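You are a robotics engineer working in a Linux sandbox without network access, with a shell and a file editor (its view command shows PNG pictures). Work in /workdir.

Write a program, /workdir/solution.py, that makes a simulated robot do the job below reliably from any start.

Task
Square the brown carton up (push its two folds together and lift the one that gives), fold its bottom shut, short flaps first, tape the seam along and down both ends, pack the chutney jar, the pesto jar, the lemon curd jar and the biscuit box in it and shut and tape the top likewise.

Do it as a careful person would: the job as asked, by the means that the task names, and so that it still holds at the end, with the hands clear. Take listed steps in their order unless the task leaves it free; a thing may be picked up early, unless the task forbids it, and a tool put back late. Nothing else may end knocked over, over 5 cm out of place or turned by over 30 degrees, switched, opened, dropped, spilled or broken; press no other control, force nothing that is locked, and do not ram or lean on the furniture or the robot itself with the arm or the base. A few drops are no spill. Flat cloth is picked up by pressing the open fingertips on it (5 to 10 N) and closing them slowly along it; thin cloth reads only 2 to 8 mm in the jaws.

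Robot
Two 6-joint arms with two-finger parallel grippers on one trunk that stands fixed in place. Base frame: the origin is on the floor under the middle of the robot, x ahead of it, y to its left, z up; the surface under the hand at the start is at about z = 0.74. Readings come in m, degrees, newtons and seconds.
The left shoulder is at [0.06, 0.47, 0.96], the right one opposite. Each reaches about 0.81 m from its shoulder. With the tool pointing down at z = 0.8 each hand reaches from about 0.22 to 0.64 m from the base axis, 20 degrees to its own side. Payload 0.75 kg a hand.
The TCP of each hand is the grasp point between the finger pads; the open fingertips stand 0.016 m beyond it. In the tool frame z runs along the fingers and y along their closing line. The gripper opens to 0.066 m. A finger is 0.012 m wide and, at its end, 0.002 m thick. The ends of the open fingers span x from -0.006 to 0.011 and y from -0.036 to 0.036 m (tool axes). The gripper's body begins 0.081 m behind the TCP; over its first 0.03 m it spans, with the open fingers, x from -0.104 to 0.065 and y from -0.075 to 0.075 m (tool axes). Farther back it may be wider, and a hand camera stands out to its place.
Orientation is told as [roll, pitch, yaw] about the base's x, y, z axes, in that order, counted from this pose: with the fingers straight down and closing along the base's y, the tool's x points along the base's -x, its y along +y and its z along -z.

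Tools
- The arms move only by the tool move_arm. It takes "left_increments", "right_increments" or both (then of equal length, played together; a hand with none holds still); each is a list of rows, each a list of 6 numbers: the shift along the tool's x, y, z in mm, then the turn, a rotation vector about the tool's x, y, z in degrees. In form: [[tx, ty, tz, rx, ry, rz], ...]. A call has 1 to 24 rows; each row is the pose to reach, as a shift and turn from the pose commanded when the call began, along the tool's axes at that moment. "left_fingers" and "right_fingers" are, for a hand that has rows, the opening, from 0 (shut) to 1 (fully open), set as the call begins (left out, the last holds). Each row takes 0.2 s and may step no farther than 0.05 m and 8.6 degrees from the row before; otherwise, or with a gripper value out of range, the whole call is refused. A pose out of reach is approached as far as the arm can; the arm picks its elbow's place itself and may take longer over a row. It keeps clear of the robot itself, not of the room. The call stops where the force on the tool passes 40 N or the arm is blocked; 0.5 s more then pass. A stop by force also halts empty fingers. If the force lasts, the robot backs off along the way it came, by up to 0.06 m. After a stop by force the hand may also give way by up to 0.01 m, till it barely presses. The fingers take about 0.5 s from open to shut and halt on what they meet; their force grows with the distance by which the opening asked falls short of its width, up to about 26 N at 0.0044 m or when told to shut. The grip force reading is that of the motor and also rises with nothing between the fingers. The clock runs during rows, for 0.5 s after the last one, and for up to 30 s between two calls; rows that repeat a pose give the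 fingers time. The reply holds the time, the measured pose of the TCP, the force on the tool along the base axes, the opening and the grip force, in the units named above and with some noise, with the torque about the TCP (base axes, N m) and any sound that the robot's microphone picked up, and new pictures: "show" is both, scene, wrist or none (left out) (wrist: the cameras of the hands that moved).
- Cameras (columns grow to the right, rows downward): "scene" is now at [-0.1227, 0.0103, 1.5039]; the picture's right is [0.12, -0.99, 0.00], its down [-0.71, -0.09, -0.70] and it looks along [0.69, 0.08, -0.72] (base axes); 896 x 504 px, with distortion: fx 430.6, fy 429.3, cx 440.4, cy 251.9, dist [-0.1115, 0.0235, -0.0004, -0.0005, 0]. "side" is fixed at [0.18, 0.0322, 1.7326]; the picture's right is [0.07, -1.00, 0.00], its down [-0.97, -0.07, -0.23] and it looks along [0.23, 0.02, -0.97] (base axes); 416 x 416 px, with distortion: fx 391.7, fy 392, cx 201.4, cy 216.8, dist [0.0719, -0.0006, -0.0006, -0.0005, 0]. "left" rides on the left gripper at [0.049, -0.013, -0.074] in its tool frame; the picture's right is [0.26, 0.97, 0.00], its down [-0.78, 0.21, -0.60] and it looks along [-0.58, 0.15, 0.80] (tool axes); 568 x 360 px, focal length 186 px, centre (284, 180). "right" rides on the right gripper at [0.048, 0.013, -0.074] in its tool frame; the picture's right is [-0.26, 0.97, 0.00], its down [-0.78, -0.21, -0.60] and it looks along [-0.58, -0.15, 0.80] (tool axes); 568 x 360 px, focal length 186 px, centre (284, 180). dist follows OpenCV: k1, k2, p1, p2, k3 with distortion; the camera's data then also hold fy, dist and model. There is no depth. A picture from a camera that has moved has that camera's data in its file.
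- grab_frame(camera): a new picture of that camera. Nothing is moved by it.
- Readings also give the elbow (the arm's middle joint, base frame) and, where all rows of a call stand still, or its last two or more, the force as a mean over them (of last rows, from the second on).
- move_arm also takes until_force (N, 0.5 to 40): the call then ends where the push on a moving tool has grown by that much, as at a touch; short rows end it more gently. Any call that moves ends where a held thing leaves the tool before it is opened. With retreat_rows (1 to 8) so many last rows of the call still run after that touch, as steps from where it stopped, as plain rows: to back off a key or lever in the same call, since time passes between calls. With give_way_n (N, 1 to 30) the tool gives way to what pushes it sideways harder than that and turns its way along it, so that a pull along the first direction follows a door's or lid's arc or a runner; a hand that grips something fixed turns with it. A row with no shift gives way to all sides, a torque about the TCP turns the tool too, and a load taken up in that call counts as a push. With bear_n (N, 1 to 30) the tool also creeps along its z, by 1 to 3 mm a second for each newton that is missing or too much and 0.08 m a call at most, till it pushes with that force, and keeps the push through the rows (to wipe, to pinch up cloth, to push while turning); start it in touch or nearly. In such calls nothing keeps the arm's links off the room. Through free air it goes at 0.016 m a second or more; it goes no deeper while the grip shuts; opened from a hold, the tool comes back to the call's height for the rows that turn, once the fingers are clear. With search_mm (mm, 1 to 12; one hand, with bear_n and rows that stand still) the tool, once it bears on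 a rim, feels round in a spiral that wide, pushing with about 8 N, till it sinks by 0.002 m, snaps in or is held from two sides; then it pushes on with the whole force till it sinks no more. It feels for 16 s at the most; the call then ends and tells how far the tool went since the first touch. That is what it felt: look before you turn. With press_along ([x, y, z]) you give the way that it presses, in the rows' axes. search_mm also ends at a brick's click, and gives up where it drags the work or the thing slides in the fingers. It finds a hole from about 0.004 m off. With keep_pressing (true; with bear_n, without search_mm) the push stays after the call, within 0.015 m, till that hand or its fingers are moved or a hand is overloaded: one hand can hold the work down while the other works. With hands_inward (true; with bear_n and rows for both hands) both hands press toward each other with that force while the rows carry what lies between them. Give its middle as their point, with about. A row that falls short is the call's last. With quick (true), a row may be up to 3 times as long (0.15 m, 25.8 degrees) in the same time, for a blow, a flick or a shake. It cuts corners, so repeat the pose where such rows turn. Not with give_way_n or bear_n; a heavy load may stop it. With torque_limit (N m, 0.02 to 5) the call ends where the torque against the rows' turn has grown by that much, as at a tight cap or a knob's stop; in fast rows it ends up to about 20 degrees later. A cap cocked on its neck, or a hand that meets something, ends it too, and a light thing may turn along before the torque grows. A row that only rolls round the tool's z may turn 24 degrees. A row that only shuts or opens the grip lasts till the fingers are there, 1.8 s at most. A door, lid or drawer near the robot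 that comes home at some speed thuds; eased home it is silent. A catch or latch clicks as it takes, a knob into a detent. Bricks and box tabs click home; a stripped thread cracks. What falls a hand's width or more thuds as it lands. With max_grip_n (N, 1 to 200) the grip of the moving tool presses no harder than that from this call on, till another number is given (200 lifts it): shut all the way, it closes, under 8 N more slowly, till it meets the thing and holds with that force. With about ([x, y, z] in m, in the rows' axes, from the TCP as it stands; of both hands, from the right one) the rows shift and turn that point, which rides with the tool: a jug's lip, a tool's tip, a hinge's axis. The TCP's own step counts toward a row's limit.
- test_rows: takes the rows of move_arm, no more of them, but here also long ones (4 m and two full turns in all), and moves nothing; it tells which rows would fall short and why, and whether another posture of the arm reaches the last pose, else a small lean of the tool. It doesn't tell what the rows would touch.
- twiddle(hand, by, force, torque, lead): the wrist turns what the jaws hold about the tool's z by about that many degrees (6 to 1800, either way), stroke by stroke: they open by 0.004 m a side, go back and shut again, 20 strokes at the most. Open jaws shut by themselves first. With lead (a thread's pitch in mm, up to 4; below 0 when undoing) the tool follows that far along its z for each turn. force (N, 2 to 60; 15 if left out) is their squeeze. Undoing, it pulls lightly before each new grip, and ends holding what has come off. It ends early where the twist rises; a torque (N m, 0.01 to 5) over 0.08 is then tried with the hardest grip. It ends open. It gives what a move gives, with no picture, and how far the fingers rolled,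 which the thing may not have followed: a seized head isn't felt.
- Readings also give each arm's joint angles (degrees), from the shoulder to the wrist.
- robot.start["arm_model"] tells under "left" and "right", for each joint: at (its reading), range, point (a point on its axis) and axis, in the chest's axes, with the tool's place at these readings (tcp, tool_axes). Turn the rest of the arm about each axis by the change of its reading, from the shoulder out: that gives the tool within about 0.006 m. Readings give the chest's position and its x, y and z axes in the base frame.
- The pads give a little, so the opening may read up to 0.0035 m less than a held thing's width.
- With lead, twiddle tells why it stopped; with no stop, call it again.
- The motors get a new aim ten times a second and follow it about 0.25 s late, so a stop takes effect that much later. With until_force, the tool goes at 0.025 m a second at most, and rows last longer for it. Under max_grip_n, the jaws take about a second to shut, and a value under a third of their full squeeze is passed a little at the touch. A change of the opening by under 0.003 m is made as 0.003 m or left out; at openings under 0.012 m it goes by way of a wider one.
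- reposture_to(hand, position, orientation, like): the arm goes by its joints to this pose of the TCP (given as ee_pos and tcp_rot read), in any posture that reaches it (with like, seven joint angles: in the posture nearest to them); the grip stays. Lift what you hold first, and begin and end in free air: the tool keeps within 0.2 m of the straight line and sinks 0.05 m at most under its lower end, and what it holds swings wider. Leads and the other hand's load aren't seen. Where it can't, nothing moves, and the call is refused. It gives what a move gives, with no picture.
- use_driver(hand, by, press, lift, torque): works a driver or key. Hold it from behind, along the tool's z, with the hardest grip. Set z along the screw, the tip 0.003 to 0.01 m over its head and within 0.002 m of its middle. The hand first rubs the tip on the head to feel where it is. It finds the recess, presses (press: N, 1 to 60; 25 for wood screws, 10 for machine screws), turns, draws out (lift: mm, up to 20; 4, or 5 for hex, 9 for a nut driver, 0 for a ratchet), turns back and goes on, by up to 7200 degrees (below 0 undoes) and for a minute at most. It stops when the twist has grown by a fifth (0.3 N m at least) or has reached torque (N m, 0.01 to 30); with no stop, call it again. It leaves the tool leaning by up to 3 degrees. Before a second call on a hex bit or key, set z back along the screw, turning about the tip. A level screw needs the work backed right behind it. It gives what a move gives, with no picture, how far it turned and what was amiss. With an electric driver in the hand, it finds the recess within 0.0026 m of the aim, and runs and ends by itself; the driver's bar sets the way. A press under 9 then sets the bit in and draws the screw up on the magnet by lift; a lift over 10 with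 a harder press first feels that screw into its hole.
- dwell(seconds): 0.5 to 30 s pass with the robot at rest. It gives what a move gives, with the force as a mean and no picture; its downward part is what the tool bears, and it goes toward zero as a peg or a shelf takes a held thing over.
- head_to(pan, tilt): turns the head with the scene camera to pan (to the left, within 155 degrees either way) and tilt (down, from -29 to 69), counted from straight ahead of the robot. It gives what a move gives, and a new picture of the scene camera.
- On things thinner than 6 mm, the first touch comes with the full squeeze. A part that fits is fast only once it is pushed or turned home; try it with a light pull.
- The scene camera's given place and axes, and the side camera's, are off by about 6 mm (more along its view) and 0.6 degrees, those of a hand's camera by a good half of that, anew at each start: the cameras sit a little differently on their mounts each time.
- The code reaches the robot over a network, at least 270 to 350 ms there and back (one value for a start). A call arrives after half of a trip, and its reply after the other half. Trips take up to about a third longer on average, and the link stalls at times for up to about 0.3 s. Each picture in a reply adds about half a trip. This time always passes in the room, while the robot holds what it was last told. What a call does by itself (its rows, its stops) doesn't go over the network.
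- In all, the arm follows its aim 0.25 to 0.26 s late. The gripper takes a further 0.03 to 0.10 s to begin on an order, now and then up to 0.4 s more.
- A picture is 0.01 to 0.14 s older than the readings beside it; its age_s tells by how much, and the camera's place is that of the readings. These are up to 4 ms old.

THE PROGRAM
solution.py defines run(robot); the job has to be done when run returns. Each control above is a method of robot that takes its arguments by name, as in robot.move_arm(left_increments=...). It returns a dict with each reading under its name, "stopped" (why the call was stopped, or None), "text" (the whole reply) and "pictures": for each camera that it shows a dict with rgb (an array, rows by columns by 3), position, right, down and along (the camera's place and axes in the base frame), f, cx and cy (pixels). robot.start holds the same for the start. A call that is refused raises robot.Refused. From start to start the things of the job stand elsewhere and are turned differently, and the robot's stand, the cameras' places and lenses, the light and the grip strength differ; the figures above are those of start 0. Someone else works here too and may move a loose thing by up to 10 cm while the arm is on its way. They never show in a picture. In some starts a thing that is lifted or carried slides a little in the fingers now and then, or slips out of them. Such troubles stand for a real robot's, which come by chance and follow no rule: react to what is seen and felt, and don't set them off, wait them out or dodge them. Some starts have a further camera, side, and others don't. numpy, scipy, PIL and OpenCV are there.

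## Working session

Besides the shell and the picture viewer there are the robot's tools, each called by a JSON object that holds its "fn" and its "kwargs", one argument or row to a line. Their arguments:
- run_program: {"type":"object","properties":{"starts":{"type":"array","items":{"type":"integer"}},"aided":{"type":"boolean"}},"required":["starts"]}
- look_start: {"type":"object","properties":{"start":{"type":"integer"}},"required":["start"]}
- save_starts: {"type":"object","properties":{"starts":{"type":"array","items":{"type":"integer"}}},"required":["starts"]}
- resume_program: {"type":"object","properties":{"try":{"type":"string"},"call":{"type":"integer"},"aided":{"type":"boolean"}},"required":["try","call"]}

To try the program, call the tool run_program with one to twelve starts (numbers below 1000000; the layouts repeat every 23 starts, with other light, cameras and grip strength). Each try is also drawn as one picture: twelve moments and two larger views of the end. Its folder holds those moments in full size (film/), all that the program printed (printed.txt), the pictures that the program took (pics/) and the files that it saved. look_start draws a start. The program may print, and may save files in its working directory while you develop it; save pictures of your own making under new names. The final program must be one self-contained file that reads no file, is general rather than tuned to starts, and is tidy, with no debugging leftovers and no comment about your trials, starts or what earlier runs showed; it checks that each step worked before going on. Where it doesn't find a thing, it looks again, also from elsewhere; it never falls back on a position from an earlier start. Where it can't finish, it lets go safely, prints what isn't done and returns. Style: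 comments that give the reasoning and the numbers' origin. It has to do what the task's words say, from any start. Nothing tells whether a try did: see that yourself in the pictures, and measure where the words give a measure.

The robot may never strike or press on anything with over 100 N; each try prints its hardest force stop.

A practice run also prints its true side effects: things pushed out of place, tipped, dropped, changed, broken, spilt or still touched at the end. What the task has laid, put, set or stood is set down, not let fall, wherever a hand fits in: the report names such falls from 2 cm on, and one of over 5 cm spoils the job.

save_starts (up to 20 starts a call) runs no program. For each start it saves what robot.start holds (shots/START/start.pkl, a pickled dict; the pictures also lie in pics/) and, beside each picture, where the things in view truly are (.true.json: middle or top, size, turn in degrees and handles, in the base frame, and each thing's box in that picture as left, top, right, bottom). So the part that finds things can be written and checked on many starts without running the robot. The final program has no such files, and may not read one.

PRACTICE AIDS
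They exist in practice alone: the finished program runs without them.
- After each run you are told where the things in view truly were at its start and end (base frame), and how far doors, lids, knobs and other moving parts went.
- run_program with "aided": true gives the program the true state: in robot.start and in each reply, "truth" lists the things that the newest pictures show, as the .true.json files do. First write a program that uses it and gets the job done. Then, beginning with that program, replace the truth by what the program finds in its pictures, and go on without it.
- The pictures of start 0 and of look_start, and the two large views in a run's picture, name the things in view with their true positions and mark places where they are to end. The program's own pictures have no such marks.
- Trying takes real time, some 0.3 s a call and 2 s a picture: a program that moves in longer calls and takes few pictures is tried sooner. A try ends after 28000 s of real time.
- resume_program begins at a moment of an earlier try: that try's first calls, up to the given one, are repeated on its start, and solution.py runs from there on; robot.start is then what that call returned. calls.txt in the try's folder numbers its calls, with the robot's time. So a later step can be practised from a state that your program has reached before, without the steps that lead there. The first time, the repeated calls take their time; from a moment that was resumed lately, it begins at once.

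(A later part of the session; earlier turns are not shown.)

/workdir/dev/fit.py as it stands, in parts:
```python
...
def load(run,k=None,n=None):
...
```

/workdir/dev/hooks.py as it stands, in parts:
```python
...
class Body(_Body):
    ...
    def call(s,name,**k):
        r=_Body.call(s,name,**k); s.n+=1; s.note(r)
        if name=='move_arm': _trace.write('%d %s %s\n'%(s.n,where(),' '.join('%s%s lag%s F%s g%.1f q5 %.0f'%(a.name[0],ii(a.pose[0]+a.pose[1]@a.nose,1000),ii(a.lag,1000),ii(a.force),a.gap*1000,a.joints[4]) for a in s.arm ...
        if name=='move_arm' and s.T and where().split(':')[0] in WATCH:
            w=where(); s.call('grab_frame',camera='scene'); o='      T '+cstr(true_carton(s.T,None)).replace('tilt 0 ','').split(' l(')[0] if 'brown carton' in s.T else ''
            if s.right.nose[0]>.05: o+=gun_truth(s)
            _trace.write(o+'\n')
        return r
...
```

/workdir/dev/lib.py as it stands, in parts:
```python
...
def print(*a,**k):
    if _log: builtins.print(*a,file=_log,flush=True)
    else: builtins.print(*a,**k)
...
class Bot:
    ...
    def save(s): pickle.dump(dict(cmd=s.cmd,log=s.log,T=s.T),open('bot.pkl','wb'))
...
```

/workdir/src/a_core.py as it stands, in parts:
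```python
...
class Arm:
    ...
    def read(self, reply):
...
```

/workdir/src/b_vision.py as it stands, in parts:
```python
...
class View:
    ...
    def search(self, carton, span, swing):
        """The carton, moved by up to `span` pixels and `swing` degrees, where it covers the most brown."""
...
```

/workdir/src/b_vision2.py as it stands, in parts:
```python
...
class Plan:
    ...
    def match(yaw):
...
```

{"fn": "run_program", "kwargs": {
  "starts": [0,5,10,11,16,22],
  "aided": true
}}

```text
start 0: the program ran to its end; ended at 754 s after 476 calls; force stops 0; side effects: none; picture: runs/101_start0/film.png
truly, at the start (base frame, m): brown carton middle [0.358, 0.006, 0.742], turned -72.0 degrees; chutney jar middle [0.684, 0.192, 0.778], turned 73.0 degrees; brown carton inside top [0.316, -0.008, 0.818], turned -72.0 degrees; pesto jar middle [0.605, 0.204, 0.778], turned 82.0 degrees; lemon curd jar middle [0.526, 0.217, 0.778], turned 91.0 degrees; biscuit box middle [0.447, 0.229, 0.774], turned 81.0 degrees; brown carton back bottom flap middle [0.319, -0.164, 0.751], turned to 0.0 degrees (shut 90.0, open 0.0); brown carton back wall middle [0.404, -0.137, 0.751], turned to 178.0 degrees (shut 90.0, open 0.0); brown carton front bottom flap middle [0.274, -0.021, 0.742], turned to 0.0 degrees (shut 90.0, open 0.0); brown carton left bottom flap middle [0.27, 0.004, 0.748], turned to 0.0 degrees (shut 90.0, open 0.0); brown carton left wall middle [0.351, 0.03, 0.748], turned to 2.0 degrees (shut 90.0, open 0.0); brown carton back top flap middle [0.488, -0.11, 0.751], turned to 0.0 degrees (shut 90.0, open 0.0); brown carton front top flap middle [0.443, 0.033, 0.742], turned to 0.0 degrees (shut 90.0, open 0.0);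 brown carton left top flap middle [0.432, 0.055, 0.748], turned to 0.0 degrees (shut 90.0, open 0.0); pantry tray middle [0.558, 0.212, 0.746], turned 81.0 degrees
truly, at the end (base frame, m): brown carton middle [0.362, 0.015, 0.792], turned -22.0 degrees; chutney jar middle [0.684, 0.192, 0.778], turned 73.0 degrees; brown carton inside top [0.333, -0.056, 0.748], turned -22.0 degrees; pesto jar middle [0.605, 0.204, 0.778], turned 82.0 degrees; lemon curd jar middle [0.526, 0.217, 0.778], turned 91.0 degrees; biscuit box middle [0.447, 0.229, 0.774], turned 81.0 degrees; yellow napkin middle [0.421, 0.549, 0.742], its own corners [[0.6, 0.373, 0.74], [0.601, 0.726, 0.74], [0.24, 0.723, 0.74], [0.24, 0.374, 0.74]], 100% lying open; brown carton back top flap middle [0.304, -0.143, 0.878], turned to -22.3 degrees (shut 90.0, open 0.0); pantry tray middle [0.558, 0.212, 0.746], turned 81.0 degrees; brown carton right top flap middle [0.443, -0.101, 0.875], turned to -21.8 degrees (shut 90.0, open 0.0); brown carton back wall middle [0.309, -0.13, 0.792], turned to 92.6 degrees (shut 90.0, open 0.0); brown carton left top flap middle [0.228, -0.014, 0.875], turned to -22.0 degrees (shut 90.0, open 0.0); brown carton right wall middle [0.43, -0.097, 0.792], turned to 87.4 degrees (shut 90.0, open 0.0); brown carton front top flap middle [0.368, 0.028, 0.878], turned to -22.3 degrees (shut 90.0, open 0.0); brown carton back bottom flap middle [0.324, -0.095, 0.742], turned to 90.1 degrees (shut 90.0, open 0.0); brown carton left wall middle [0.241, -0.019, 0.792], turned to 87.4 degrees (shut 90.0, open 0.0)
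truly, parts that move: brown carton back bottom flap turns from 90 (shut) to 0 (open) degrees: 0 at the start, -11.4 to 90.3 on the way, 90.1 at the end; brown carton back wall turns from 90 (shut) to 0 (open) degrees: 178 at the start, 45 to 178 on the way, 92.6 at the end; brown carton front bottom flap turns from 90 (shut) to 0 (open) degrees: 0 at the start, -32.2 to 90.3 on the way, 90.1 at the end; brown carton left bottom flap turns from 90 (shut) to 0 (open) degrees: 0 at the start, -1.5 to 93.3 on the way, 89.8 at the end; brown carton left wall turns from 90 (shut) to 0 (open) degrees: 2 at the start, 2 to 135 on the way, 87.4 at the end; brown carton back top flap turns from 90 (shut) to 0 (open) degrees: 0 at the start, -45.3 to 4.1 on the way, -22.3 at the end; brown carton front top flap turns from 90 (shut) to 0 (open) degrees: 0 at the start, -45.7 to 3.9 on the way, -22.3 at the end; brown carton left top flap turns from 90 (shut) to 0 (open) degrees: 0 at the start, -30.5 to 1.5 on the way, -22 at the end

start 5: the program ran to its end; ended at 478 s after 337 calls; force stops 1, the hardest at 40 N; side effects: carton is still touched; carton back is still touched; picture: runs/101_start5/film.png
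truly, at the start (base frame, m): brown carton middle [0.365, -0.046, 0.742], turned -101.0 degrees; chutney jar middle [0.648, 0.282, 0.778], turned 98.0 degrees; brown carton inside top [0.322, -0.037, 0.818], turned -101.0 degrees; pesto jar middle [0.571, 0.26, 0.778], turned 107.0 degrees; lemon curd jar middle [0.494, 0.237, 0.778], turned 116.0 degrees; biscuit box middle [0.418, 0.215, 0.774], turned 106.0 degrees; brown carton left bottom flap middle [0.287, -0.004, 0.748], turned to 0.0 degrees (shut 90.0, open 0.0); brown carton front bottom flap middle [0.278, -0.028, 0.742], turned to 0.0 degrees (shut 90.0, open 0.0); brown carton left wall middle [0.37, -0.021, 0.748], turned to 2.0 degrees (shut 90.0, open 0.0); brown carton back bottom flap middle [0.249, -0.175, 0.751], turned to 0.0 degrees (shut 90.0, open 0.0); brown carton back wall middle [0.336, -0.193, 0.751], turned to 178.0 degrees (shut 90.0, open 0.0); brown carton left top flap middle [0.454, -0.038, 0.748], turned to 0.0 degrees (shut 90.0, open 0.0); brown carton front top flap middle [0.452, -0.063, 0.742], turned to 0.0 degrees (shut 90.0, open 0.0); pantry tray middle [0.525, 0.246, 0.746], turned 106.0 degrees; brown carton back top flap middle [0.423, -0.21, 0.751], turned to 0.0 degrees (shut 90.0, open 0.0)
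truly, at the end (base frame, m): chutney jar middle [0.648, 0.282, 0.778], turned 98.0 degrees; brown carton inside top [0.377, -0.115, 0.92], turned 168.0 degrees; pesto jar middle [0.571, 0.26, 0.778], turned 107.0 degrees; lemon curd jar middle [0.494, 0.237, 0.778], turned 116.0 degrees; biscuit box middle [0.418, 0.215, 0.774], turned 106.0 degrees; brown carton back bottom flap middle [0.369, -0.176, 0.983], turned to 1.3 degrees (shut 90.0, open 0.0); brown carton front bottom flap middle [0.395, -0.032, 0.943], turned to 2.4 degrees (shut 90.0, open 0.0); brown carton back wall middle [0.364, -0.2, 0.898], turned to 88.3 degrees (shut 90.0, open 0.0); brown carton left bottom flap middle [0.449, -0.125, 0.943], turned to 56.0 degrees (shut 90.0, open 0.0); brown carton front top flap middle [0.384, -0.084, 0.774], turned to 11.8 degrees (shut 90.0, open 0.0); brown carton left wall middle [0.477, -0.148, 0.877], turned to 91.7 degrees (shut 90.0, open 0.0); brown carton back top flap middle [0.359, -0.222, 0.812], turned to 1.3 degrees (shut 90.0, open 0.0); brown carton left top flap middle [0.471, -0.17, 0.796], turned to 1.3 degrees (shut 90.0, open 0.0); red tape gun middle [0.393, -0.42, 0.769], turned -7.0 degrees; pantry tray middle [0.525, 0.246, 0.746], turned 106.0 degrees; leaflet middle [0.745, -0.122, 0.873], turned -86.0 degrees
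truly, parts that move: brown carton left bottom flap turns from 90 (shut) to 0 (open) degrees: 0 at the start, -1 to 94.8 on the way, 56 at the end; brown carton front bottom flap turns from 90 (shut) to 0 (open) degrees: 0 at the start, -36.2 to 30.5 on the way, 2.4 at the end; brown carton left wall turns from 90 (shut) to 0 (open) degrees: 2 at the start, 2 to 135 on the way, 91.7 at the end; brown carton back bottom flap turns from 90 (shut) to 0 (open) degrees: 0 at the start, -11.1 to 6.9 on the way, 1.3 at the end; brown carton back wall turns from 90 (shut) to 0 (open) degrees: 178 at the start, 45 to 178 on the way, 88.3 at the end; brown carton left top flap turns from 90 (shut) to 0 (open) degrees: 0 at the start, -1.2 to 1.3 on the way, 1.3 at the end; brown carton front top flap turns from 90 (shut) to 0 (open) degrees: 0 at the start, -1.9 to 12.3 on the way, 11.8 at the end; brown carton back top flap turns from 90 (shut) to 0 (open) degrees: 0 at the start, -0.8 to 8.4 on the way, 1.3 at the end

start 10: the program ran to its end; ended at 396 s after 244 calls; force stops 1, the hardest at 43 N; side effects: carton left bottom is still touched; carton right bottom is still touched; picture: runs/101_start10/film.png
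truly, at the start (base frame, m): brown carton middle [0.502, -0.125, 0.742], turned -86.0 degrees; chutney jar middle [0.419, 0.081, 0.778], turned -93.0 degrees; brown carton inside top [0.458, -0.129, 0.818], turned -86.0 degrees; pesto jar middle [0.498, 0.088, 0.778], turned -84.0 degrees; lemon curd jar middle [0.578, 0.096, 0.778], turned -75.0 degrees; biscuit box middle [0.658, 0.103, 0.774], turned -85.0 degrees; brown carton back bottom flap middle [0.425, -0.281, 0.751], turned to 0.0 degrees (shut 90.0, open 0.0); brown carton front bottom flap middle [0.414, -0.132, 0.742], turned to 0.0 degrees (shut 90.0, open 0.0); brown carton left bottom flap middle [0.416, -0.107, 0.748], turned to 0.0 degrees (shut 90.0, open 0.0); brown carton back wall middle [0.513, -0.275, 0.751], turned to 178.0 degrees (shut 90.0, open 0.0); brown carton left wall middle [0.5, -0.1, 0.748], turned to 2.0 degrees (shut 90.0, open 0.0); brown carton back top flap middle [0.602, -0.268, 0.751], turned to 0.0 degrees (shut 90.0, open 0.0); brown carton left top flap middle [0.585, -0.094, 0.748], turned to 0.0 degrees (shut 90.0, open 0.0); brown carton front top flap middle [0.591, -0.119, 0.742], turned to 0.0 degrees (shut 90.0, open 0.0); yellow napkin middle [0.521, 0.449, 0.742], its own corners [[0.7, 0.273, 0.74], [0.701, 0.626, 0.74], [0.34, 0.623, 0.74], [0.34, 0.274, 0.74]], 100% lying open; pantry tray middle [0.546, 0.093, 0.746], turned -85.0 degrees
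truly, at the end (base frame, m): brown carton middle [0.439, -0.042, 0.866], turned 159.0 degrees; chutney jar middle [0.419, 0.081, 0.778], turned -93.0 degrees; brown carton inside top [0.412, -0.113, 0.911], turned 159.0 degrees; pesto jar middle [0.498, 0.088, 0.778], turned -84.0 degrees; lemon curd jar middle [0.578, 0.096, 0.778], turned -75.0 degrees; biscuit box middle [0.658, 0.103, 0.774], turned -85.0 degrees; brown carton right bottom flap middle [0.343, -0.09, 0.926], turned to 71.0 degrees (shut 90.0, open 0.0); brown carton left bottom flap middle [0.467, -0.131, 0.923], turned to 75.9 degrees (shut 90.0, open 0.0); brown carton back bottom flap middle [0.369, -0.186, 0.955], turned to -9.9 degrees (shut 90.0, open 0.0); brown carton right wall middle [0.31, -0.075, 0.866], turned to 84.6 degrees (shut 90.0, open 0.0); brown carton front bottom flap middle [0.442, -0.032, 0.954], turned to -15.3 degrees (shut 90.0, open 0.0); brown carton back wall middle [0.372, -0.18, 0.866], turned to 95.4 degrees (shut 90.0, open 0.0); brown carton left wall middle [0.5, -0.147, 0.866], turned to 84.6 degrees (shut 90.0, open 0.0); brown carton back top flap middle [0.372, -0.178, 0.778], turned to 3.1 degrees (shut 90.0, open 0.0); brown carton left top flap middle [0.501, -0.147, 0.782], turned to -1.2 degrees (shut 90.0, open 0.0); brown carton front top flap middle [0.439, -0.042, 0.778], turned to 0.3 degrees (shut 90.0, open 0.0)
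truly, parts that move: brown carton back bottom flap turns from 90 (shut) to 0 (open) degrees: 0 at the start, -19.3 to 0 on the way, -9.9 at the end; brown carton front bottom flap turns from 90 (shut) to 0 (open) degrees: 0 at the start, -34.6 to 1.2 on the way, -15.3 at the end; brown carton left bottom flap turns from 90 (shut) to 0 (open) degrees: 0 at the start, -1 to 76.2 on the way, 75.9 at the end; brown carton back wall turns from 90 (shut) to 0 (open) degrees: 178 at the start, 45 to 178 on the way, 95.4 at the end; brown carton left wall turns from 90 (shut) to 0 (open) degrees: 2 at the start, 2 to 135 on the way, 84.6 at the end; brown carton back top flap turns from 90 (shut) to 0 (open) degrees: 0 at the start, -0.5 to 5.8 on the way, 3.1 at the end; brown carton left top flap turns from 90 (shut) to 0 (open) degrees: 0 at the start, -1.2 to 0 on the way, -1.2 at the end; brown carton front top flap turns from 90 (shut) to 0 (open) degrees: 0 at the start, -1.3 to 2 on the way, 0.3 at the end

start 11: the program ran to its end; ended at 657 s after 419 calls; force stops 0; side effects: none; picture: runs/101_start11/film.png
truly, at the start (base frame, m): brown carton middle [0.383, -0.242, 0.742], turned -79.0 degrees; chutney jar middle [0.519, 0.029, 0.778], turned 49.0 degrees; brown carton inside top [0.339, -0.25, 0.818], turned -79.0 degrees; pesto jar middle [0.452, 0.073, 0.778], turned 58.0 degrees; lemon curd jar middle [0.385, 0.117, 0.778], turned 67.0 degrees; biscuit box middle [0.319, 0.161, 0.774], turned 57.0 degrees; brown carton left top flap middle [0.462, -0.202, 0.748], turned to 0.0 degrees (shut 90.0, open 0.0); brown carton left wall middle [0.378, -0.217, 0.748], turned to 2.0 degrees (shut 90.0, open 0.0); brown carton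 front top flap middle [0.47, -0.226, 0.742], turned to 0.0 degrees (shut 90.0, open 0.0); pantry tray middle [0.412, 0.1, 0.746], turned 57.0 degrees; brown carton back top flap middle [0.498, -0.373, 0.751], turned to 0.0 degrees (shut 90.0, open 0.0); brown carton back wall middle [0.41, -0.389, 0.751], turned to 178.0 degrees (shut 90.0, open 0.0); brown carton left bottom flap middle [0.295, -0.233, 0.748], turned to 0.0 degrees (shut 90.0, open 0.0); brown carton front bottom flap middle [0.296, -0.258, 0.742], turned to 0.0 degrees (shut 90.0, open 0.0); brown carton back bottom flap middle [0.323, -0.406, 0.751], turned to 0.0 degrees (shut 90.0, open 0.0); leaflet middle [0.758, -0.175, 0.873], turned -90.0 degrees
truly, at the end (base frame, m): chutney jar middle [0.519, 0.029, 0.778], turned 48.0 degrees; brown carton inside top [0.358, -0.036, 0.826], turned 92.0 degrees; pesto jar middle [0.452, 0.073, 0.778], turned 57.0 degrees; lemon curd jar middle [0.385, 0.117, 0.778], turned 66.0 degrees; biscuit box middle [0.319, 0.161, 0.774], turned 56.0 degrees; brown carton back wall middle [0.311, -0.041, 0.901], turned to 90.1 degrees (shut 90.0, open 0.0); brown carton left wall middle [0.317, -0.139, 0.82], turned to 89.9 degrees (shut 90.0, open 0.0); brown carton left top flap middle [0.233, -0.143, 0.818], turned to -1.2 degrees (shut 90.0, open 0.0); brown carton back top flap middle [0.223, -0.045, 0.898], turned to 1.6 degrees (shut 90.0, open 0.0); brown carton left bottom flap middle [0.365, -0.099, 0.823], turned to 86.8 degrees (shut 90.0, open 0.0); brown carton back bottom flap middle [0.388, -0.037, 0.875], turned to 48.9 degrees (shut 90.0, open 0.0); brown carton right wall middle [0.309, 0.064, 0.829], turned to 89.9 degrees (shut 90.0, open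 0.0); brown carton right top flap middle [0.224, 0.06, 0.827], turned to 1.4 degrees (shut 90.0, open 0.0); pantry tray middle [0.412, 0.1, 0.746], turned 56.0 degrees; brown carton front bottom flap middle [0.391, -0.032, 0.778], turned to 47.8 degrees (shut 90.0, open 0.0); yellow napkin middle [0.421, 0.449, 0.742], its own corners [[0.6, 0.273, 0.74], [0.601, 0.626, 0.74], [0.24, 0.623, 0.74], [0.24, 0.274, 0.74]], 100% lying open
truly, parts that move: brown carton left top flap turns from 90 (shut) to 0 (open) degrees: 0 at the start, -1.3 to 0 on the way, -1.2 at the end; brown carton left wall turns from 90 (shut) to 0 (open) degrees: 2 at the start, 2 to 135 on the way, 89.9 at the end; brown carton front top flap turns from 90 (shut) to 0 (open) degrees: 0 at the start, -1.4 to 6.6 on the way, 6.6 at the end; brown carton back top flap turns from 90 (shut) to 0 (open) degrees: 0 at the start, -0.5 to 3.1 on the way, 1.6 at the end; brown carton back wall turns from 90 (shut) to 0 (open) degrees: 178 at the start, 45 to 178 on the way, 90.1 at the end; brown carton left bottom flap turns from 90 (shut) to 0 (open) degrees: 0 at the start, -1.5 to 92.8 on the way, 86.8 at the end; brown carton front bottom flap turns from 90 (shut) to 0 (open) degrees: 0 at the start, -31.9 to 90.3 on the way, 47.8 at the end; brown carton back bottom flap turns from 90 (shut) to 0 (open) degrees: 0 at the start, -13 to 90.3 on the way, 48.9 at the end

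start 16: the program ran to its end; ended at 748 s after 466 calls; force stops 0; side effects: none; picture: runs/101_start16/film.png
truly, at the start (base frame, m): chutney jar middle [0.663, 0.129, 0.778], turned 78.0 degrees; brown carton inside top [0.489, -0.097, 0.818], turned -125.0 degrees; pesto jar middle [0.583, 0.135, 0.778], turned 87.0 degrees; lemon curd jar middle [0.503, 0.141, 0.778], turned 96.0 degrees; biscuit box middle [0.423, 0.148, 0.774], turned 86.0 degrees; brown carton back bottom flap middle [0.367, -0.194, 0.751], turned to 0.0 degrees (shut 90.0, open 0.0); brown carton back wall middle [0.44, -0.245, 0.751], turned to 178.0 degrees (shut 90.0, open 0.0); brown carton front bottom flap middle [0.453, -0.071, 0.742], turned to 0.0 degrees (shut 90.0, open 0.0); brown carton left bottom flap middle [0.471, -0.053, 0.748], turned to 0.0 degrees (shut 90.0, open 0.0); brown carton back top flap middle [0.513, -0.296, 0.751], turned to 0.0 degrees (shut 90.0, open 0.0); brown carton left wall middle [0.54, -0.102, 0.748], turned to 2.0 degrees (shut 90.0, open 0.0); brown carton front top flap middle [0.599, -0.173, 0.742], turned to 0.0 degrees (shut 90.0, open 0.0); brown carton left top flap middle [0.61, -0.15, 0.748], turned to 0.0 degrees (shut 90.0, open 0.0); pantry tray middle [0.535, 0.139, 0.746], turned 86.0 degrees; red tape gun middle [0.487, -0.469, 0.769], turned 12.0 degrees
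truly, at the end (base frame, m): brown carton middle [0.375, -0.034, 0.873], turned -4.0 degrees; chutney jar middle [0.663, 0.129, 0.778], turned 78.0 degrees; brown carton inside top [0.372, -0.07, 0.792], turned -4.0 degrees; pesto jar middle [0.583, 0.135, 0.778], turned 87.0 degrees; lemon curd jar middle [0.503, 0.141, 0.778], turned 96.0 degrees; biscuit box middle [0.423, 0.148, 0.774], turned 86.0 degrees; brown carton left top flap middle [0.268, -0.14, 0.896], turned to -1.2 degrees (shut 90.0, open 0.0); brown carton front top flap middle [0.371, -0.087, 0.945], turned to 0.2 degrees (shut 90.0, open 0.0); brown carton back top flap middle [0.369, -0.211, 0.855], turned to 0.3 degrees (shut 90.0, open 0.0); brown carton right top flap middle [0.471, -0.153, 0.897], turned to 0.8 degrees (shut 90.0, open 0.0); brown carton left wall middle [0.272, -0.09, 0.828], turned to 87.7 degrees (shut 90.0, open 0.0); brown carton back wall middle [0.372, -0.159, 0.783], turned to 92.3 degrees (shut 90.0, open 0.0); brown carton right wall middle [0.475, -0.104, 0.828], turned to 87.7 degrees (shut 90.0, open 0.0); brown carton left bottom flap middle [0.312, -0.063, 0.79], turned to 88.7 degrees (shut 90.0, open 0.0); brown carton right bottom flap middle [0.439, -0.074, 0.789], turned to 88.7 degrees (shut 90.0, open 0.0); brown carton front bottom flap middle [0.376, -0.015, 0.795], turned to 51.7 degrees (shut 90.0, open 0.0)
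truly, parts that move: brown carton back bottom flap turns from 90 (shut) to 0 (open) degrees: 0 at the start, -12.3 to 90.3 on the way, 63.2 at the end; brown carton back wall turns from 90 (shut) to 0 (open) degrees: 178 at the start, 45 to 178 on the way, 92.3 at the end; brown carton front bottom flap turns from 90 (shut) to 0 (open) degrees: 0 at the start, -35 to 90.3 on the way, 51.7 at the end; brown carton left bottom flap turns from 90 (shut) to 0 (open) degrees: 0 at the start, -1.6 to 97.6 on the way, 88.7 at the end; brown carton back top flap turns from 90 (shut) to 0 (open) degrees: 0 at the start, -2.9 to 13.4 on the way, 0.3 at the end; brown carton left wall turns from 90 (shut) to 0 (open) degrees: 2 at the start, 2 to 135 on the way, 87.7 at the end; brown carton front top flap turns from 90 (shut) to 0 (open) degrees: 0 at the start, -10.3 to 5.7 on the way, 0.2 at the end; brown carton left top flap turns from 90 (shut) to 0 (open) degrees: 0 at the start, -1.4 to 0 on the way, -1.2 at the end

start 22: the program ran to its end; ended at 582 s after 380 calls; force stops 2, the hardest at 41 N; side effects: carton back bottom is still touched; carton front bottom is still touched; tape gun is still touched; picture: runs/101_start22/film.png
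truly, at the start (base frame, m): chutney jar middle [0.396, 0.125, 0.778], turned -95.0 degrees; brown carton inside top [0.454, -0.12, 0.818], turned -115.0 degrees; pesto jar middle [0.476, 0.128, 0.778], turned -86.0 degrees; lemon curd jar middle [0.556, 0.132, 0.778], turned -77.0 degrees; biscuit box middle [0.636, 0.136, 0.774], turned -87.0 degrees; brown carton back bottom flap middle [0.349, -0.237, 0.751], turned to 0.0 degrees (shut 90.0, open 0.0); pantry tray middle [0.524, 0.131, 0.746], turned -87.0 degrees; brown carton front bottom flap middle [0.414, -0.102, 0.742], turned to 0.0 degrees (shut 90.0, open 0.0); brown carton left bottom flap middle [0.428, -0.08, 0.748], turned to 0.0 degrees (shut 90.0, open 0.0); brown carton back wall middle [0.43, -0.275, 0.751], turned to 178.0 degrees (shut 90.0, open 0.0); brown carton left wall middle [0.505, -0.117, 0.748], turned to 2.0 degrees (shut 90.0, open 0.0)
truly, at the end (base frame, m): brown carton middle [0.39, -0.012, 0.866], turned 159.0 degrees; chutney jar middle [0.396, 0.125, 0.778], turned -95.0 degrees; brown carton inside top [0.363, -0.084, 0.911], turned 159.0 degrees; pesto jar middle [0.476, 0.128, 0.778], turned -86.0 degrees; lemon curd jar middle [0.556, 0.132, 0.778], turned -77.0 degrees; biscuit box middle [0.636, 0.136, 0.774], turned -87.0 degrees; brown carton back bottom flap middle [0.343, -0.118, 0.921], turned to 83.5 degrees (shut 90.0, open 0.0); red tape gun middle [0.566, -0.173, 0.969], turned -148.0 degrees; brown carton front bottom flap middle [0.376, -0.047, 0.92], turned to 85.6 degrees (shut 90.0, open 0.0); brown carton back wall middle [0.329, -0.153, 0.866], turned to 92.6 degrees (shut 90.0, open 0.0); brown carton left bottom flap middle [0.42, -0.104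, 0.913], turned to 89.6 degrees (shut 90.0, open 0.0); brown carton left wall middle [0.455, -0.119, 0.866], turned to 87.4 degrees (shut 90.0, open 0.0); brown carton back top flap middle [0.329, -0.153, 0.778], turned to 0.3 degrees (shut 90.0, open 0.0); brown carton front top flap middle [0.389, -0.015, 0.778], turned to 4.6 degrees (shut 90.0, open 0.0); brown carton left top flap middle [0.456, -0.119, 0.781], turned to -1.2 degrees (shut 90.0, open 0.0); leaflet middle [0.813, -0.172, 0.873], turned -94.0 degrees
truly, parts that move: brown carton back bottom flap turns from 90 (shut) to 0 (open) degrees: 0 at the start, -13.4 to 90.3 on the way, 83.5 at the end; brown carton front bottom flap turns from 90 (shut) to 0 (open) degrees: 0 at the start, -37.9 to 90.3 on the way, 85.6 at the end; brown carton left bottom flap turns from 90 (shut) to 0 (open) degrees: 0 at the start, -1.2 to 92.9 on the way, 89.6 at the end; brown carton back wall turns from 90 (shut) to 0 (open) degrees: 178 at the start, 45 to 178 on the way, 92.6 at the end; brown carton left wall turns from 90 (shut) to 0 (open) degrees: 2 at the start, 2 to 135 on the way, 87.4 at the end; brown carton back top flap turns from 90 (shut) to 0 (open) degrees: 0 at the start, -3.6 to 3.8 on the way, 0.3 at the end; brown carton front top flap turns from 90 (shut) to 0 (open) degrees: 0 at the start, -1 to 8.5 on the way, 4.6 at the end; brown carton left top flap turns from 90 (shut) to 0 (open) degrees: 0 at the start, -1.4 to 0 on the way, -1.2 at the end
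```

```bash
cd /workdir; W=160 ./L 101 '^--|FAILED|STOPPED|heard|\[[0-9]+\]|== (square_up|fold_short|lay_tape|turn_over|pack)|set_down:127|fold_short_flaps:14[12]|hold_seam:149' | sed 's/tilt 0 //'
```

```text
---- 101_start0
== square_up call 127 t 225
== fold_short_flaps call 196 t 332
#216 fold_short_flaps:1410 sh(94) T (356 -77 866) yaw 154 c88 u(109 93 -3 -7) | d(7 1 -2) r(-0 0 1) c-0 u(-19 -3 -0 1)
== lay_tape call 323 t 478
  [335] heard: rip
  [337] heard: rip
  [341] heard: rip
  [343] heard: rip, rip, rip
  [355] heard: rip, rip, rip
  [357] heard: rip, rip
  [359] heard: rip
  [365] heard: rip
  [371] heard: rip
  [375] heard: snap
== turn_over call 393 t 609
== pack call 461 t 729
FAILED 474 Failed('a thing is no longer where it was') pack:1852 pack_next:1843 take_thing:1775
---- 101_start10
== square_up call 145 t 256
== fold_short_flaps call 215 t 364
STOPPED 241 stopped in row 1 (right hand): the force on the tool passed its limit at 43 N (the readings are from after the fold_short_flaps:1409
FAILED 242 Stopped('stopped in row 1 (right hand): the force on the tool passed its limit at 43 N (the readings are from after the stop); the commanded pose is 
---- 101_start11
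== square_up call 147 t 261
== fold_short_flaps call 216 t 369
#236 fold_short_flaps:1410 sh(80) T (373 -104 866) yaw 155 c88 u(105 91 -4 -9) | d(1 -1 -1) r(-0 0 -0) c-0 u(-15 -1 14 0)
== lay_tape call 342 t 513
== turn_over call 414 t 651
FAILED 417 Failed('the carton does not look as it should') turn_over:1647 locate:1928 locate:900
---- 101_start16
== square_up call 148 t 266
== fold_short_flaps call 218 t 377
#240 fold_short_flaps:1410 sh(83) T (403 -52 866) yaw 158 c87 u(106 88 -4 -8) | d(2 -2 -2) r(-0 -0 0) c-0 u(-16 4 0 0)
== lay_tape call 345 t 529
== turn_over call 419 t 678
FAILED 464 Failed('the carton does not look as it should') turn_over:1665 locate:1928 locate:900
---- 101_start22
STOPPED 117 stopped in row 1 (right hand): the force on the tool passed its limit at 41 N (the readings are from after the pop_open:1139
== square_up call 164 t 294
== fold_short_flaps call 232 t 403
#254 fold_short_flaps:1410 sh(86) T (364 -82 866) yaw 160 c88 u(102 93 -4 -11) | d(7 2 -1) r(0 -0 1) c1 u(-12 -3 3 -1)
== lay_tape call 367 t 560
STOPPED 377 stopped in row 1 (right hand): the force on the tool passed its limit at 40 N (the readings are from after the lay_tape:1586
FAILED 378 Stopped('stopped in row 1 (right hand): the force on the tool passed its limit at 40 N (the readings are from after the stop); the commanded pose is 
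---- 101_start5
== square_up call 165 t 274
== fold_short_flaps call 234 t 376
#254 fold_short_flaps:1410 sh(75) T (364 -85 866) yaw 158 c87 u(110 92 -2 -10) | d(9 1 -2) r(-0 0 0) c0 u(-20 -2 19 0)
STOPPED 334 stopped in row 2 (right hand): the force on the tool passed its limit at 40 N (the readings are from after the fold_right_flap:1463
FAILED 335 Stopped('stopped in row 2 (right hand): the force on the tool passed its limit at 40 N (the readings are from after the stop); the commanded pose is 
09:44
```

```bash
cd /workdir && cat > TR <<'E'
#!/bin/bash
# TR run from to : trace lines joined with their truth
awk -v a=$2 -v b=$3 '/^[0-9]/{on=($1>=a&&$1<=b); if(on) printf "\n%s",$0; next} on{sub(/^ +/," "); printf "%s",$0} END{print ""}' /workdir/runs/$1/trace.txt | sed -E "s/ q5 [-0-9]+//g; s/ g(0\.[0-9]|6[56]\.[0-9])//g; ${SED:-}" | cut -c1-${W:-230}
E
chmod +x TR; SED='s/ r\([^)]*\) lag\([^)]*\)//; s/ T .* \|/ |/' ./TR 101_start0 329 378; SED='s/ r\([^)]*\) lag\([^)]*\)//' ./TR 101_start22 367 378;  SED='s/ r\([^)]*\) lag\([^)]*\)//' ./TR 101_start16 349 366;  SED='s/ r\([^)]*\) lag\([^)]*\)//' ./TR 101_start11 348 362
```

```text
329 lay_tape:1585 F(-10 -4 -6) g21.6 | roller(-147 -6 -40) read(-144 -1 -41) goal(-145 -3 -38) phi 106 105 105 tool(-2 3 -5) seat 51.1 -10.2
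331 lay_tape:1586 F(15 4 -2) g21.6 | roller(-130 -6 -41) read(-126 -2 -41) goal(-128 -2 -38) phi 106 106 105 tool(-1 4 -4) seat 51.0 -10.4
333 lay_tape:1586 F(14 4 -2) g21.6 | roller(-131 -8 -37) read(-128 -3 -39) goal(-128 -2 -38) phi 106 105 105 tool(-2 3 -4) seat 50.8 -10.3
335 lay_tape:1587 F(17 2 -3) g22.1 | roller(-117 -7 -43) read(-105 -2 -40) goal(-104 -2 -38) phi 103 105 105 tool(0 12 -5) seat 50.7 -13.0
337 lay_tape:1588 F(-12 -3 -10) g21.8 | roller(-83 -10 24) read(-77 -7 25) goal(-104 -2 22) phi 107 107 105 tool(-1 6 -3) seat 50.3 -11.0
339 lay_tape:1589 F(13 5 1) g21.8 | roller(-95 -2 18) read(-90 1 19) goal(-90 -2 22) phi 100 100 100 tool(-0 6 -3) seat 50.0 -11.2
341 lay_tape:1590 F(6 2 4) g21.8 | roller(-96 -0 14) read(-93 -2 14) goal(-90 -2 8) phi 100 100 100 tool(-1 3 2) seat 48.7 -10.3
343 lay_tape:1591 F(7 3 7) g21.6 | roller(-7 2 14) read(-6 -0 12) goal(-5 -0 8) phi 102 100 100 tool(-2 -0 2) seat 48.5 -9.4
345 lay_tape:1594 l(327 110 963) lag(0 -1 1) F(4 -8 -0) | roller(-5 -1 13) read(-3 -3 12) goal(-4 -3 8) phi 102 100 100 tool(-1 1 1) seat 48.5 -9.6
347 lay_tape:1597 l(440 -9 953) lag(-1 -1 1) F(-12 8 -0) | roller(-3 -2 14) read(-3 -2 12) goal(-4 -3 8) phi 102 100 100 tool(-1 -0 0) seat 49.0 -9.3
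349 lay_tape:1598 l(413 -58 935) lag(2 3 -0) F(-11 10 -0) | roller(-3 -2 14) read(-3 -2 12) goal(-4 -3 8) phi 102 100 100 tool(-1 -0 0) seat 49.0 -9.3
351 lay_tape:1598 l(420 -53 934) lag(-4 -2 1) F(14 -11 -0) | roller(-3 -2 14) read(-3 -2 12) goal(-4 -3 8) phi 102 100 100 tool(-1 0 -0) seat 49.0 -9.3
353 lay_tape:1599 l(418 -55 926) lag(-3 -0 -11) F(2 -1 19) | roller(-3 -2 14) read(-3 -2 12) goal(-4 -3 8) phi 102 100 100 tool(-1 -0 -0) seat 49.0 -9.2
355 lay_tape:1601 F(4 5 8) g21.8 | roller(37 -1 13) read(35 -4 14) goal(96 -1 8) phi 81 79 47 tool(-0 -2 3) seat 48.2 -9.2
357 lay_tape:1601 F(1 -4 2) g21.8 | roller(65 1 12) read(69 -5 12) goal(96 -2 8) phi 55 55 47 tool(2 3 5) seat 47.0 -11.6
359 lay_tape:1601 F(1 -6 1) g21.8 | roller(88 4 12) read(93 -1 11) goal(96 -2 8) phi 45 46 47 tool(2 4 5) seat 47.0 -11.9
361 lay_tape:1602 F(3 -9 -5) g21.6 | roller(137 6 -4) read(136 3 0) goal(131 -1 10) phi 36 35 33 tool(2 -3 4) seat 47.3 -10.0
363 lay_tape:1603 F(3 -10 -4) g21.6 | roller(140 5 -17) read(140 1 -12) goal(136 -1 -4) phi 18 17 16 tool(1 -6 3) seat 47.2 -9.9
365 lay_tape:1604 F(-7 13 -6) g21.8 | roller(118 6 -26) read(115 0 -17) goal(112 -2 -8) phi 19 17 16 tool(-0 -10 5) seat 46.9 -8.5
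367 lay_tape:1607 F(-4 2 -0) g21.8 | roller(118 4 -31) read(114 0 -20) goal(112 -2 -14) phi 20 17 16 tool(0 -12 2) seat 47.6 -8.1
369 lay_tape:1607 F(-4 3 -0) g21.8 | roller(118 5 -38) read(114 0 -28) goal(112 -2 -20) phi 20 17 16 tool(-0 -12 4) seat 47.2 -8.1
371 lay_tape:1607 F(-5 1 -1) g21.8 | roller(118 3 -43) read(115 -1 -34) goal(113 -3 -26) phi 19 17 16 tool(-0 -10 2) seat 47.6 -8.6
373 lay_tape:1607 F(-4 3 -1) g21.8 | roller(119 5 -50) read(115 -1 -40) goal(113 -3 -32) phi 20 17 16 tool(-1 -12 4) seat 46.8 -8.1
375 lay_tape:1608 F(-3 12 -5) g22.5 | roller(123 3 -54) read(108 2 -45) goal(117 -3 -34) phi 57 51 55 tool(-2 -18 1) seat 48.2 -4.9
377 lay_tape:1608 F(-2 10 -5) g22.5 | roller(125 0 -48) read(109 1 -41) goal(117 -3 -34) phi 61 55 55 tool(-3 -17 0) seat 48.7 -5.1

367 take_gun:1538 F(2 -1 -9) g21.8
369 lay_tape:1584 F(-14 -2 -9) g21.8 T (361 -81 866) yaw 160 c87 u(90 90 90 90) | roller(-147 36 104) read(-179 11 70) goal(-235 2 58) phi 151 134 91 tool(-14 -1 51) seat 29.0 -10.3
371 lay_tape:1584 F(-16 -2 -12) g21.8 T (361 -81 866) yaw 160 c87 u(90 90 90 90) | roller(-234 58 55) read(-230 3 58) goal(-235 2 58) phi 92 92 91 tool(-11 2 55) seat 28.8 -10.2
373 lay_tape:1585 F(-9 -4 -6) g21.8 T (361 -81 866) yaw 160 c87 u(90 90 90 90) | roller(-151 53 -24) read(-143 -0 -35) goal(-145 -1 -38) phi 105 105 105 tool(-13 4 53) seat 28.9 -10.5
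375 lay_tape:1585 F(2 1 -1) g21.8 T (361 -81 866) yaw 160 c87 u(90 90 90 90) | roller(-154 53 -29) read(-147 1 -40) goal(-145 -1 -38) phi 105 105 105 tool(-12 4 53) seat 29.2 -10.4
377 lay_tape:1586 F(-14 -5 -8) g21.8 T (360 -82 866) yaw 160 c87 u(90 90 85 87) | roller(-135 60 -60) read(-126 7 -74) goal(-129 -2 -38) phi 108 108 105 tool(-13 4 54) seat 28.8 -10.6

349 lay_tape:1584 F(-14 -2 -10) g21.7 T (394 -59 866) yaw 155 c87 u(90 90 90 90) | roller(-239 58 52) read(-232 2 56) goal(-233 -1 59) phi 92 92 92 tool(-12 5 55) seat 30.4 -10.6
351 lay_tape:1585 F(-11 -4 -6) g21.7 T (394 -59 866) yaw 155 c87 u(90 90 90 90) | roller(-156 47 -35) read(-148 -7 -44) goal(-150 -7 -41) phi 103 103 103 tool(-13 5 54) seat 30.4 -10.5
353 lay_tape:1585 F(-8 -4 -6) g21.7 T (394 -59 866) yaw 155 c87 u(90 90 90 90) | roller(-161 48 -34) read(-152 -6 -43) goal(-150 -7 -41) phi 104 103 103 tool(-13 6 54) seat 30.5 -10.6
355 lay_tape:1586 F(20 7 -0) g21.7 T (394 -59 866) yaw 155 c87 u(90 90 90 90) | roller(-134 55 -31) read(-126 0 -43) goal(-128 0 -38) phi 106 105 105 tool(-14 4 55) seat 30.3 -10.5
357 lay_tape:1586 F(7 3 -7) g21.7 T (394 -59 866) yaw 155 c87 u(90 90 90 90) | roller(-134 57 -28) read(-126 2 -40) goal(-128 0 -38) phi 106 105 105 tool(-13 5 55) seat 30.3 -10.5
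359 lay_tape:1587 F(21 5 -0) g21.7 T (394 -59 866) yaw 155 c87 u(90 90 90 90) | roller(-114 56 -29) read(-103 1 -39) goal(-104 0 -38) phi 105 105 105 tool(-13 8 55) seat 30.0 -11.2
361 lay_tape:1588 F(-8 -3 -7) g21.7 T (394 -59 866) yaw 155 c87 u(90 90 90 90) | roller(-96 41 30) read(-86 -15 22) goal(-110 -10 19) phi 105 106 103 tool(-13 7 56) seat 30.1 -11.1
363 lay_tape:1589 F(12 5 -1) g21.7 T (394 -59 866) yaw 155 c87 u(90 90 90 90) | roller(-100 56 29) read(-91 2 17) goal(-90 0 22) phi 100 101 100 tool(-13 8 54) seat 30.3 -11.4
365 lay_tape:1590 F(15 8 0) g21.7 T (394 -59 866) yaw 155 c87 u(90 90 90 90) | roller(-103 59 10) read(-94 5 -1) goal(-90 0 8) phi 99 100 100 tool(-12 7 54) seat 30.4 -11.1

348 lay_tape:1585 F(1 0 -1) g21.7 T (369 -111 866) yaw 153 c89 u(90 90 90 90) | roller(-152 24 -37) read(-144 -0 -41) goal(-145 -0 -38) phi 105 105 105 tool(-5 7 24) seat 40.5 -10.8
350 lay_tape:1585 F(16 3 -1) g21.7 T (369 -111 866) yaw 153 c89 u(90 90 90 90) | roller(-155 29 -40) read(-148 4 -44) goal(-145 -0 -38) phi 106 105 105 tool(-5 6 25) seat 40.3 -10.6
352 lay_tape:1586 F(16 4 -2) g21.7 T (369 -111 866) yaw 153 c89 u(90 90 90 90) | roller(-136 27 -39) read(-130 3 -43) goal(-128 -0 -38) phi 106 105 105 tool(-5 5 24) seat 40.7 -10.3
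354 lay_tape:1586 F(8 1 -5) g21.7 T (369 -111 866) yaw 153 c89 u(90 90 90 90) | roller(-134 24 -32) read(-127 -1 -37) goal(-128 -0 -38) phi 106 105 105 tool(-6 5 25) seat 40.4 -10.3
356 lay_tape:1587 F(13 0 -4) g21.7 T (369 -111 866) yaw 153 c89 u(90 90 90 90) | roller(-116 23 -38) read(-104 1 -39) goal(-104 -0 -38) phi 103 105 105 tool(-4 11 23) seat 40.9 -12.1
358 lay_tape:1588 F(-13 -4 -10) g21.7 T (369 -111 866) yaw 153 c89 u(90 90 90 90) | roller(-88 16 29) read(-78 -7 26) goal(-104 -0 22) phi 107 107 105 tool(-6 9 23) seat 41.0 -11.5
360 lay_tape:1589 F(14 4 2) g21.7 T (369 -111 866) yaw 153 c89 u(90 90 90 90) | roller(-99 26 22) read(-89 2 19) goal(-90 -0 22) phi 100 100 100 tool(-5 9 24) seat 40.5 -11.6
362 lay_tape:1590 F(12 3 5) g21.7 T (369 -111 866) yaw 153 c89 u(90 90 90 90) | roller(-104 27 10) read(-95 2 7) goal(-90 -0 8) phi 99 99 100 tool(-5 8 25) seat 40.4 -11.3
```

```bash
cd /workdir; cut -c1-200 runs/097_start0/log.txt | head -50; cat dev/r8.py
```

```text
   gun below #677 roller [ 0.214 -0.008  0.84 ] minus read [-4. 22.  1.] lag [ 3.  2. 12.] F [  3. -10.  -2.] yaw -25.0 82  {} []
      true phi 15.8
  [678] heard: rip
   gun wall #679 roller [ 0.234 -0.02   0.829] minus read [-6. 22. -4.] lag [ 4.  3. 13.] F [-9. 13. -8.] yaw -25.0 82  {} []
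      true phi 17.0
  [680] heard: rip
   gun -0.02 #681 roller [ 0.234 -0.022  0.82 ] minus read [-6. 20. -3.] lag [ 4.  4. 12.] F [-5.  0. -0.] yaw -26.0 82  {} []
      true phi 16.4
   gun -0.026 #683 roller [ 0.233 -0.022  0.813] minus read [-7. 21. -5.] lag [ 4.  5. 11.] F [-5.  2. -1.] yaw -26.0 82  {} []
      true phi 17.0
   gun -0.032 #685 roller [ 0.234 -0.023  0.808] minus read [-6. 21. -4.] lag [ 4.  5. 11.] F [-4. -1. -0.] yaw -26.0 82  {} []
      true phi 16.4
   gun -0.038 #687 roller [ 0.233 -0.024  0.807] minus read [-8. 19. -6.] lag [2. 4. 5.] F [-4. -4.  3.] yaw -26.0 82  {} []
      true phi 16.4
   gun -0.044 #689 roller [ 0.233 -0.026  0.809] minus read [-11.  12.  -2.] lag [ 1. -0. -0.] F [-4. -4.  6.] yaw -28.0 83  {} []
      true phi 14.6
   gun -0.044 #691 roller [ 0.231 -0.027  0.806] minus read [-12.  10.  -0.] lag [ 1. -2. -4.] F [-5.  9. -2.] yaw -28.0 82  {} []
      true phi 16.4
  [692] heard: snap
   gun cut #693 roller [ 0.232 -0.021  0.789] minus read [-13.  25.  -4.] lag [-5.  9.  9.] F [-3. 11. -8.] yaw -24.0 90  {} []
 #693 baT=90 frT=90 leT=90 lw=88 riT=90 | c [0.376, 0.009, 0.792] -26.0 90 
   gun off #695 roller [0.203 0.011 0.896] minus read [-11.  25.  -0.] lag [5. 1. 8.] F [-0.  2. -8.] yaw -23.0 91  {} []
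away #697 baT=90 frT=90 leT=90 lw=88 riT=90 | c [0.376, 0.009, 0.792] -26.0 90 
left off #699 baT=90 frT=90 leT=90 lw=88 riT=90 | c [0.376, 0.009, 0.792] -26.0 90 
   gun above #703 roller [ 0.66  -0.582  0.866] minus read [-5. -8. -5.] lag [3. 3. 6.] F [-8. -0. -6.] yaw -17.0 40  {} []
down #704 l tip[0.297 0.271 1.065] lag[ 1. -1.  1.] F[ 3. -1.  0.] g0.0659 r tip[ 0.483 -0.5    0.752] lag[-0.  2.  1.] F[1. 0. 1.] g0.0218
   gun [0.535, -0.489, 0.771] -10.0 2 [0.737, 0.804] ang 9.3 c in tool [ 0.051 -0.023  0.004]  {}
   gun [0.535, -0.491, 0.769] -10.0 0 [0.74, 0.798] ang 8.3 c in tool [ 0.033 -0.018  0.127]  {}
gun back #712 baT=90 frT=90 leT=90 lw=88 riT=90 | c [0.376, 0.009, 0.792] -26.0 90 
end #722 baT=90 frT=90 leT=90 lw=88 riT=90 | c [0.376, 0.009, 0.792] -26.0 90 
def run(robot):
    b=Body(robot,resume=("096",675)); L,R=b.arms; R.nose=ROLLER
    M,a,s=frame(b,'top'); c=A(.531,-.49,.769); e=heading(-12); n=np.cross(Z,e); g=c-e*.048-n*.018
    def hand(t): return tool_axes(e*np.sin(np.radians(t))-Z*np.cos(np.radians(t)),e)
    top=M+Z*.006; O=top-A(9,9,-10)/1000
    def at(x,z,phi,rho=0,y=0):
        P=O+a*x+Z*z+s*y; p,Rm=gunpose(P,a,phi); T=turn(a,rho); return P+T@(p-P),T@Rm
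    def ga(t):
        gunat(b,tag=t); T=b.T['red tape gun']; d=A(*T['handles'][0])-A(*T['centre']); log('      true phi %.1f'%(np.degrees(np.arctan2(d[2],d@a))+10.95))
    b.move({R:at(.122,-.004,14,8,.012)},step=.005,swing=3,push={R:-Z*0}); ga('below')
    b.move({R:at(.096,-.008,14,8,.012)},step=.005,push={R:-a*5}); ga('wall')
    for z in (-.02,-.026,-.032,-.038,-.044):
        b.move({R:at(.096,z,14,8,.012)},step=.005); ga(z)
    b.move({R:at(.096,-.052,16.5,8,.012)},step=.005); ga(z)
    b.move({R:at(.100,-.052,52,0,.012)},step=.005,swing=3); gunat(b,tag='cut'); b.ang(cam=None)
    b.move({R:[at(.13,-.04,50),at(.13,.05,60)]},push={R:a*0},step=.01); gunat(b,tag='off')
    b.move({R:R.shifted(s*.15+Z*.05)}); b.ang('away')
    b.move({L:[L.shifted(Z*.03),L.shifted(Z*.1-s*.08)]},push={L:0*Z},step=.012); b.ang('left off')
    b.travel({L:PARKED}); b.travel({R:R.postures((g+Z*.22+e*.04,hand(8)))[0]}); gunat(b,tag='above')
    R.nose=Z*TIP
    b.move({R:[(g+Z*.12+e*.04,hand(8)),(g+Z*.06+e*.01,hand(8)),(g,hand(8))]},step=.01); b.st('down'); gun(b,'scene')
    b.grip({R:1}); b.move({R:R.shifted(Z*.12)}); gun(b,'scene'); b.travel({R:PARKED}); b.grab('side'); b.ang('gun back')
    b.travel({R:R.postures(tips_at(top-a*.17+Z*.04,tool_axes(-Z,-a)))[0]}); b.grab('right')
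    b.move({R:tips_at(top-a*.16-Z*.03,tool_axes(-Z,-a))}); b.grab('right'); b.move({R:R.shifted(Z*.1)}); b.travel({R:PARKED})
    b.travel({L:L.postures(tips_at(top+a*.135+Z*.03,tool_axes(-Z,a)))[0]}); b.grab('left'); b.travel({L:PARKED}); b.ang('end')
```

```bash
cd /workdir && cat > dev/pic.py <<'E'
"""pic.py RUN:call[:cam] ... -> v/m.png ; env CROP, SC, COLS. Picture of that call (log numbering)."""
import sys,glob,os,re,json
from PIL import Image,ImageDraw
crop=tuple(map(int,os.environ.get('CROP','280,130,620,400').split(','))); sc=float(os.environ.get('SC',1.5)); cols=int(os.environ.get('COLS',3))
ims=[]
for a in sys.argv[1:]:
    run,ns=a.split(':'); d='/workdir/runs/'+run
    calls=[l for l in open(d+'/calls.txt') if re.match(r'\s*\d+',l)]
    ts={int(re.match(r'\s*(\d+)',l).group(1)):float(re.search(r'([\d.]+) s',l).group(1)) for l in calls}
    pics=[(json.load(open(f)).get('time_s'),f[:-5]+'.png') for f in glob.glob(d+'/pics/*.json') if not f.endswith('true.json')]
    for n in map(int,ns.split(',')):
        t,f=min(pics,key=lambda p:abs(p[0]-ts[n]))
        im=Image.open(f).convert('RGB'); k=sc
        if 'scene' in f: im=im.crop(crop)
        else: k=sc*(crop[2]-crop[0])/im.width
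        im=im.resize((int(im.width*k),int(im.height*k)),Image.LANCZOS); ImageDraw.Draw(im).text((3,3),'%s #%d %s'%(run,n,os.path.basename(f)[:-4]),fill=(0,0,255)); ims.append(im)
w=max(i.width for i in ims);h=max(i.height for i in ims)
W=Image.new('RGB',(w*min(cols,len(ims)),h*((len(ims)+cols-1)//cols)))
for k,i in enumerate(ims): W.paste(i,(k%cols*w,k//cols*h))
W.save('/workdir/v/m.png'); print(W.size)
E
sed -n '1,3p;394,396p' runs/101_start0/calls.txt | cut -c1-150; cat runs/101_start0/pics/$(ls runs/101_start0/pics | grep scene.json | tail -1) | cut -c1-600
```

```text
1 1.7 s reposture_to
2 3.7 s reposture_to
3 5.2 s head_to
394 609.2 s grab_frame
395 615.2 s move_arm
396 615.6 s grab_frame
{"position": [-0.2731, 0.0381, 1.6181], "right": [0.4997, 0.8662, 0.0], "down": [-0.3654, 0.2108, -0.9067], "along": [-0.7854, 0.453, 0.4219], "f": 430.6, "cx": 440.4, "cy": 251.9, "fy": 429.3, "dist": [-0.1115, 0.0235, -0.0004, -0.0005, 0], "model": "radial", "age_s": 0.047}
```

```bash
cd /workdir && python3 - <<'E'
s=open('dev/pic.py').read()
a=s.index("    ts={"); b=s.index("        im=Image")
s=s[:a]+'''    ns_=[int(l.split()[0]) for l in calls if 'grab_frame' in l or 'head_to' in l]
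    fs=[f for f in sorted(glob.glob(d+'/pics/*.png'),key=lambda f:int(os.path.basename(f).split('_')[0])) if not os.path.basename(f).startswith('000')]
    pics=list(zip(ns_[::-1],fs[::-1]))
    for n in map(int,ns.split(',')):
        t,f=min(pics,key=lambda p:abs(p[0]-n-.4))
'''+s[b:]
open('dev/pic.py','w').write(s)
E
python3 dev/pic.py 101_start0:394,410,420 101_start10:241 101_start5:300,333
```

```text
(1530, 810)
```

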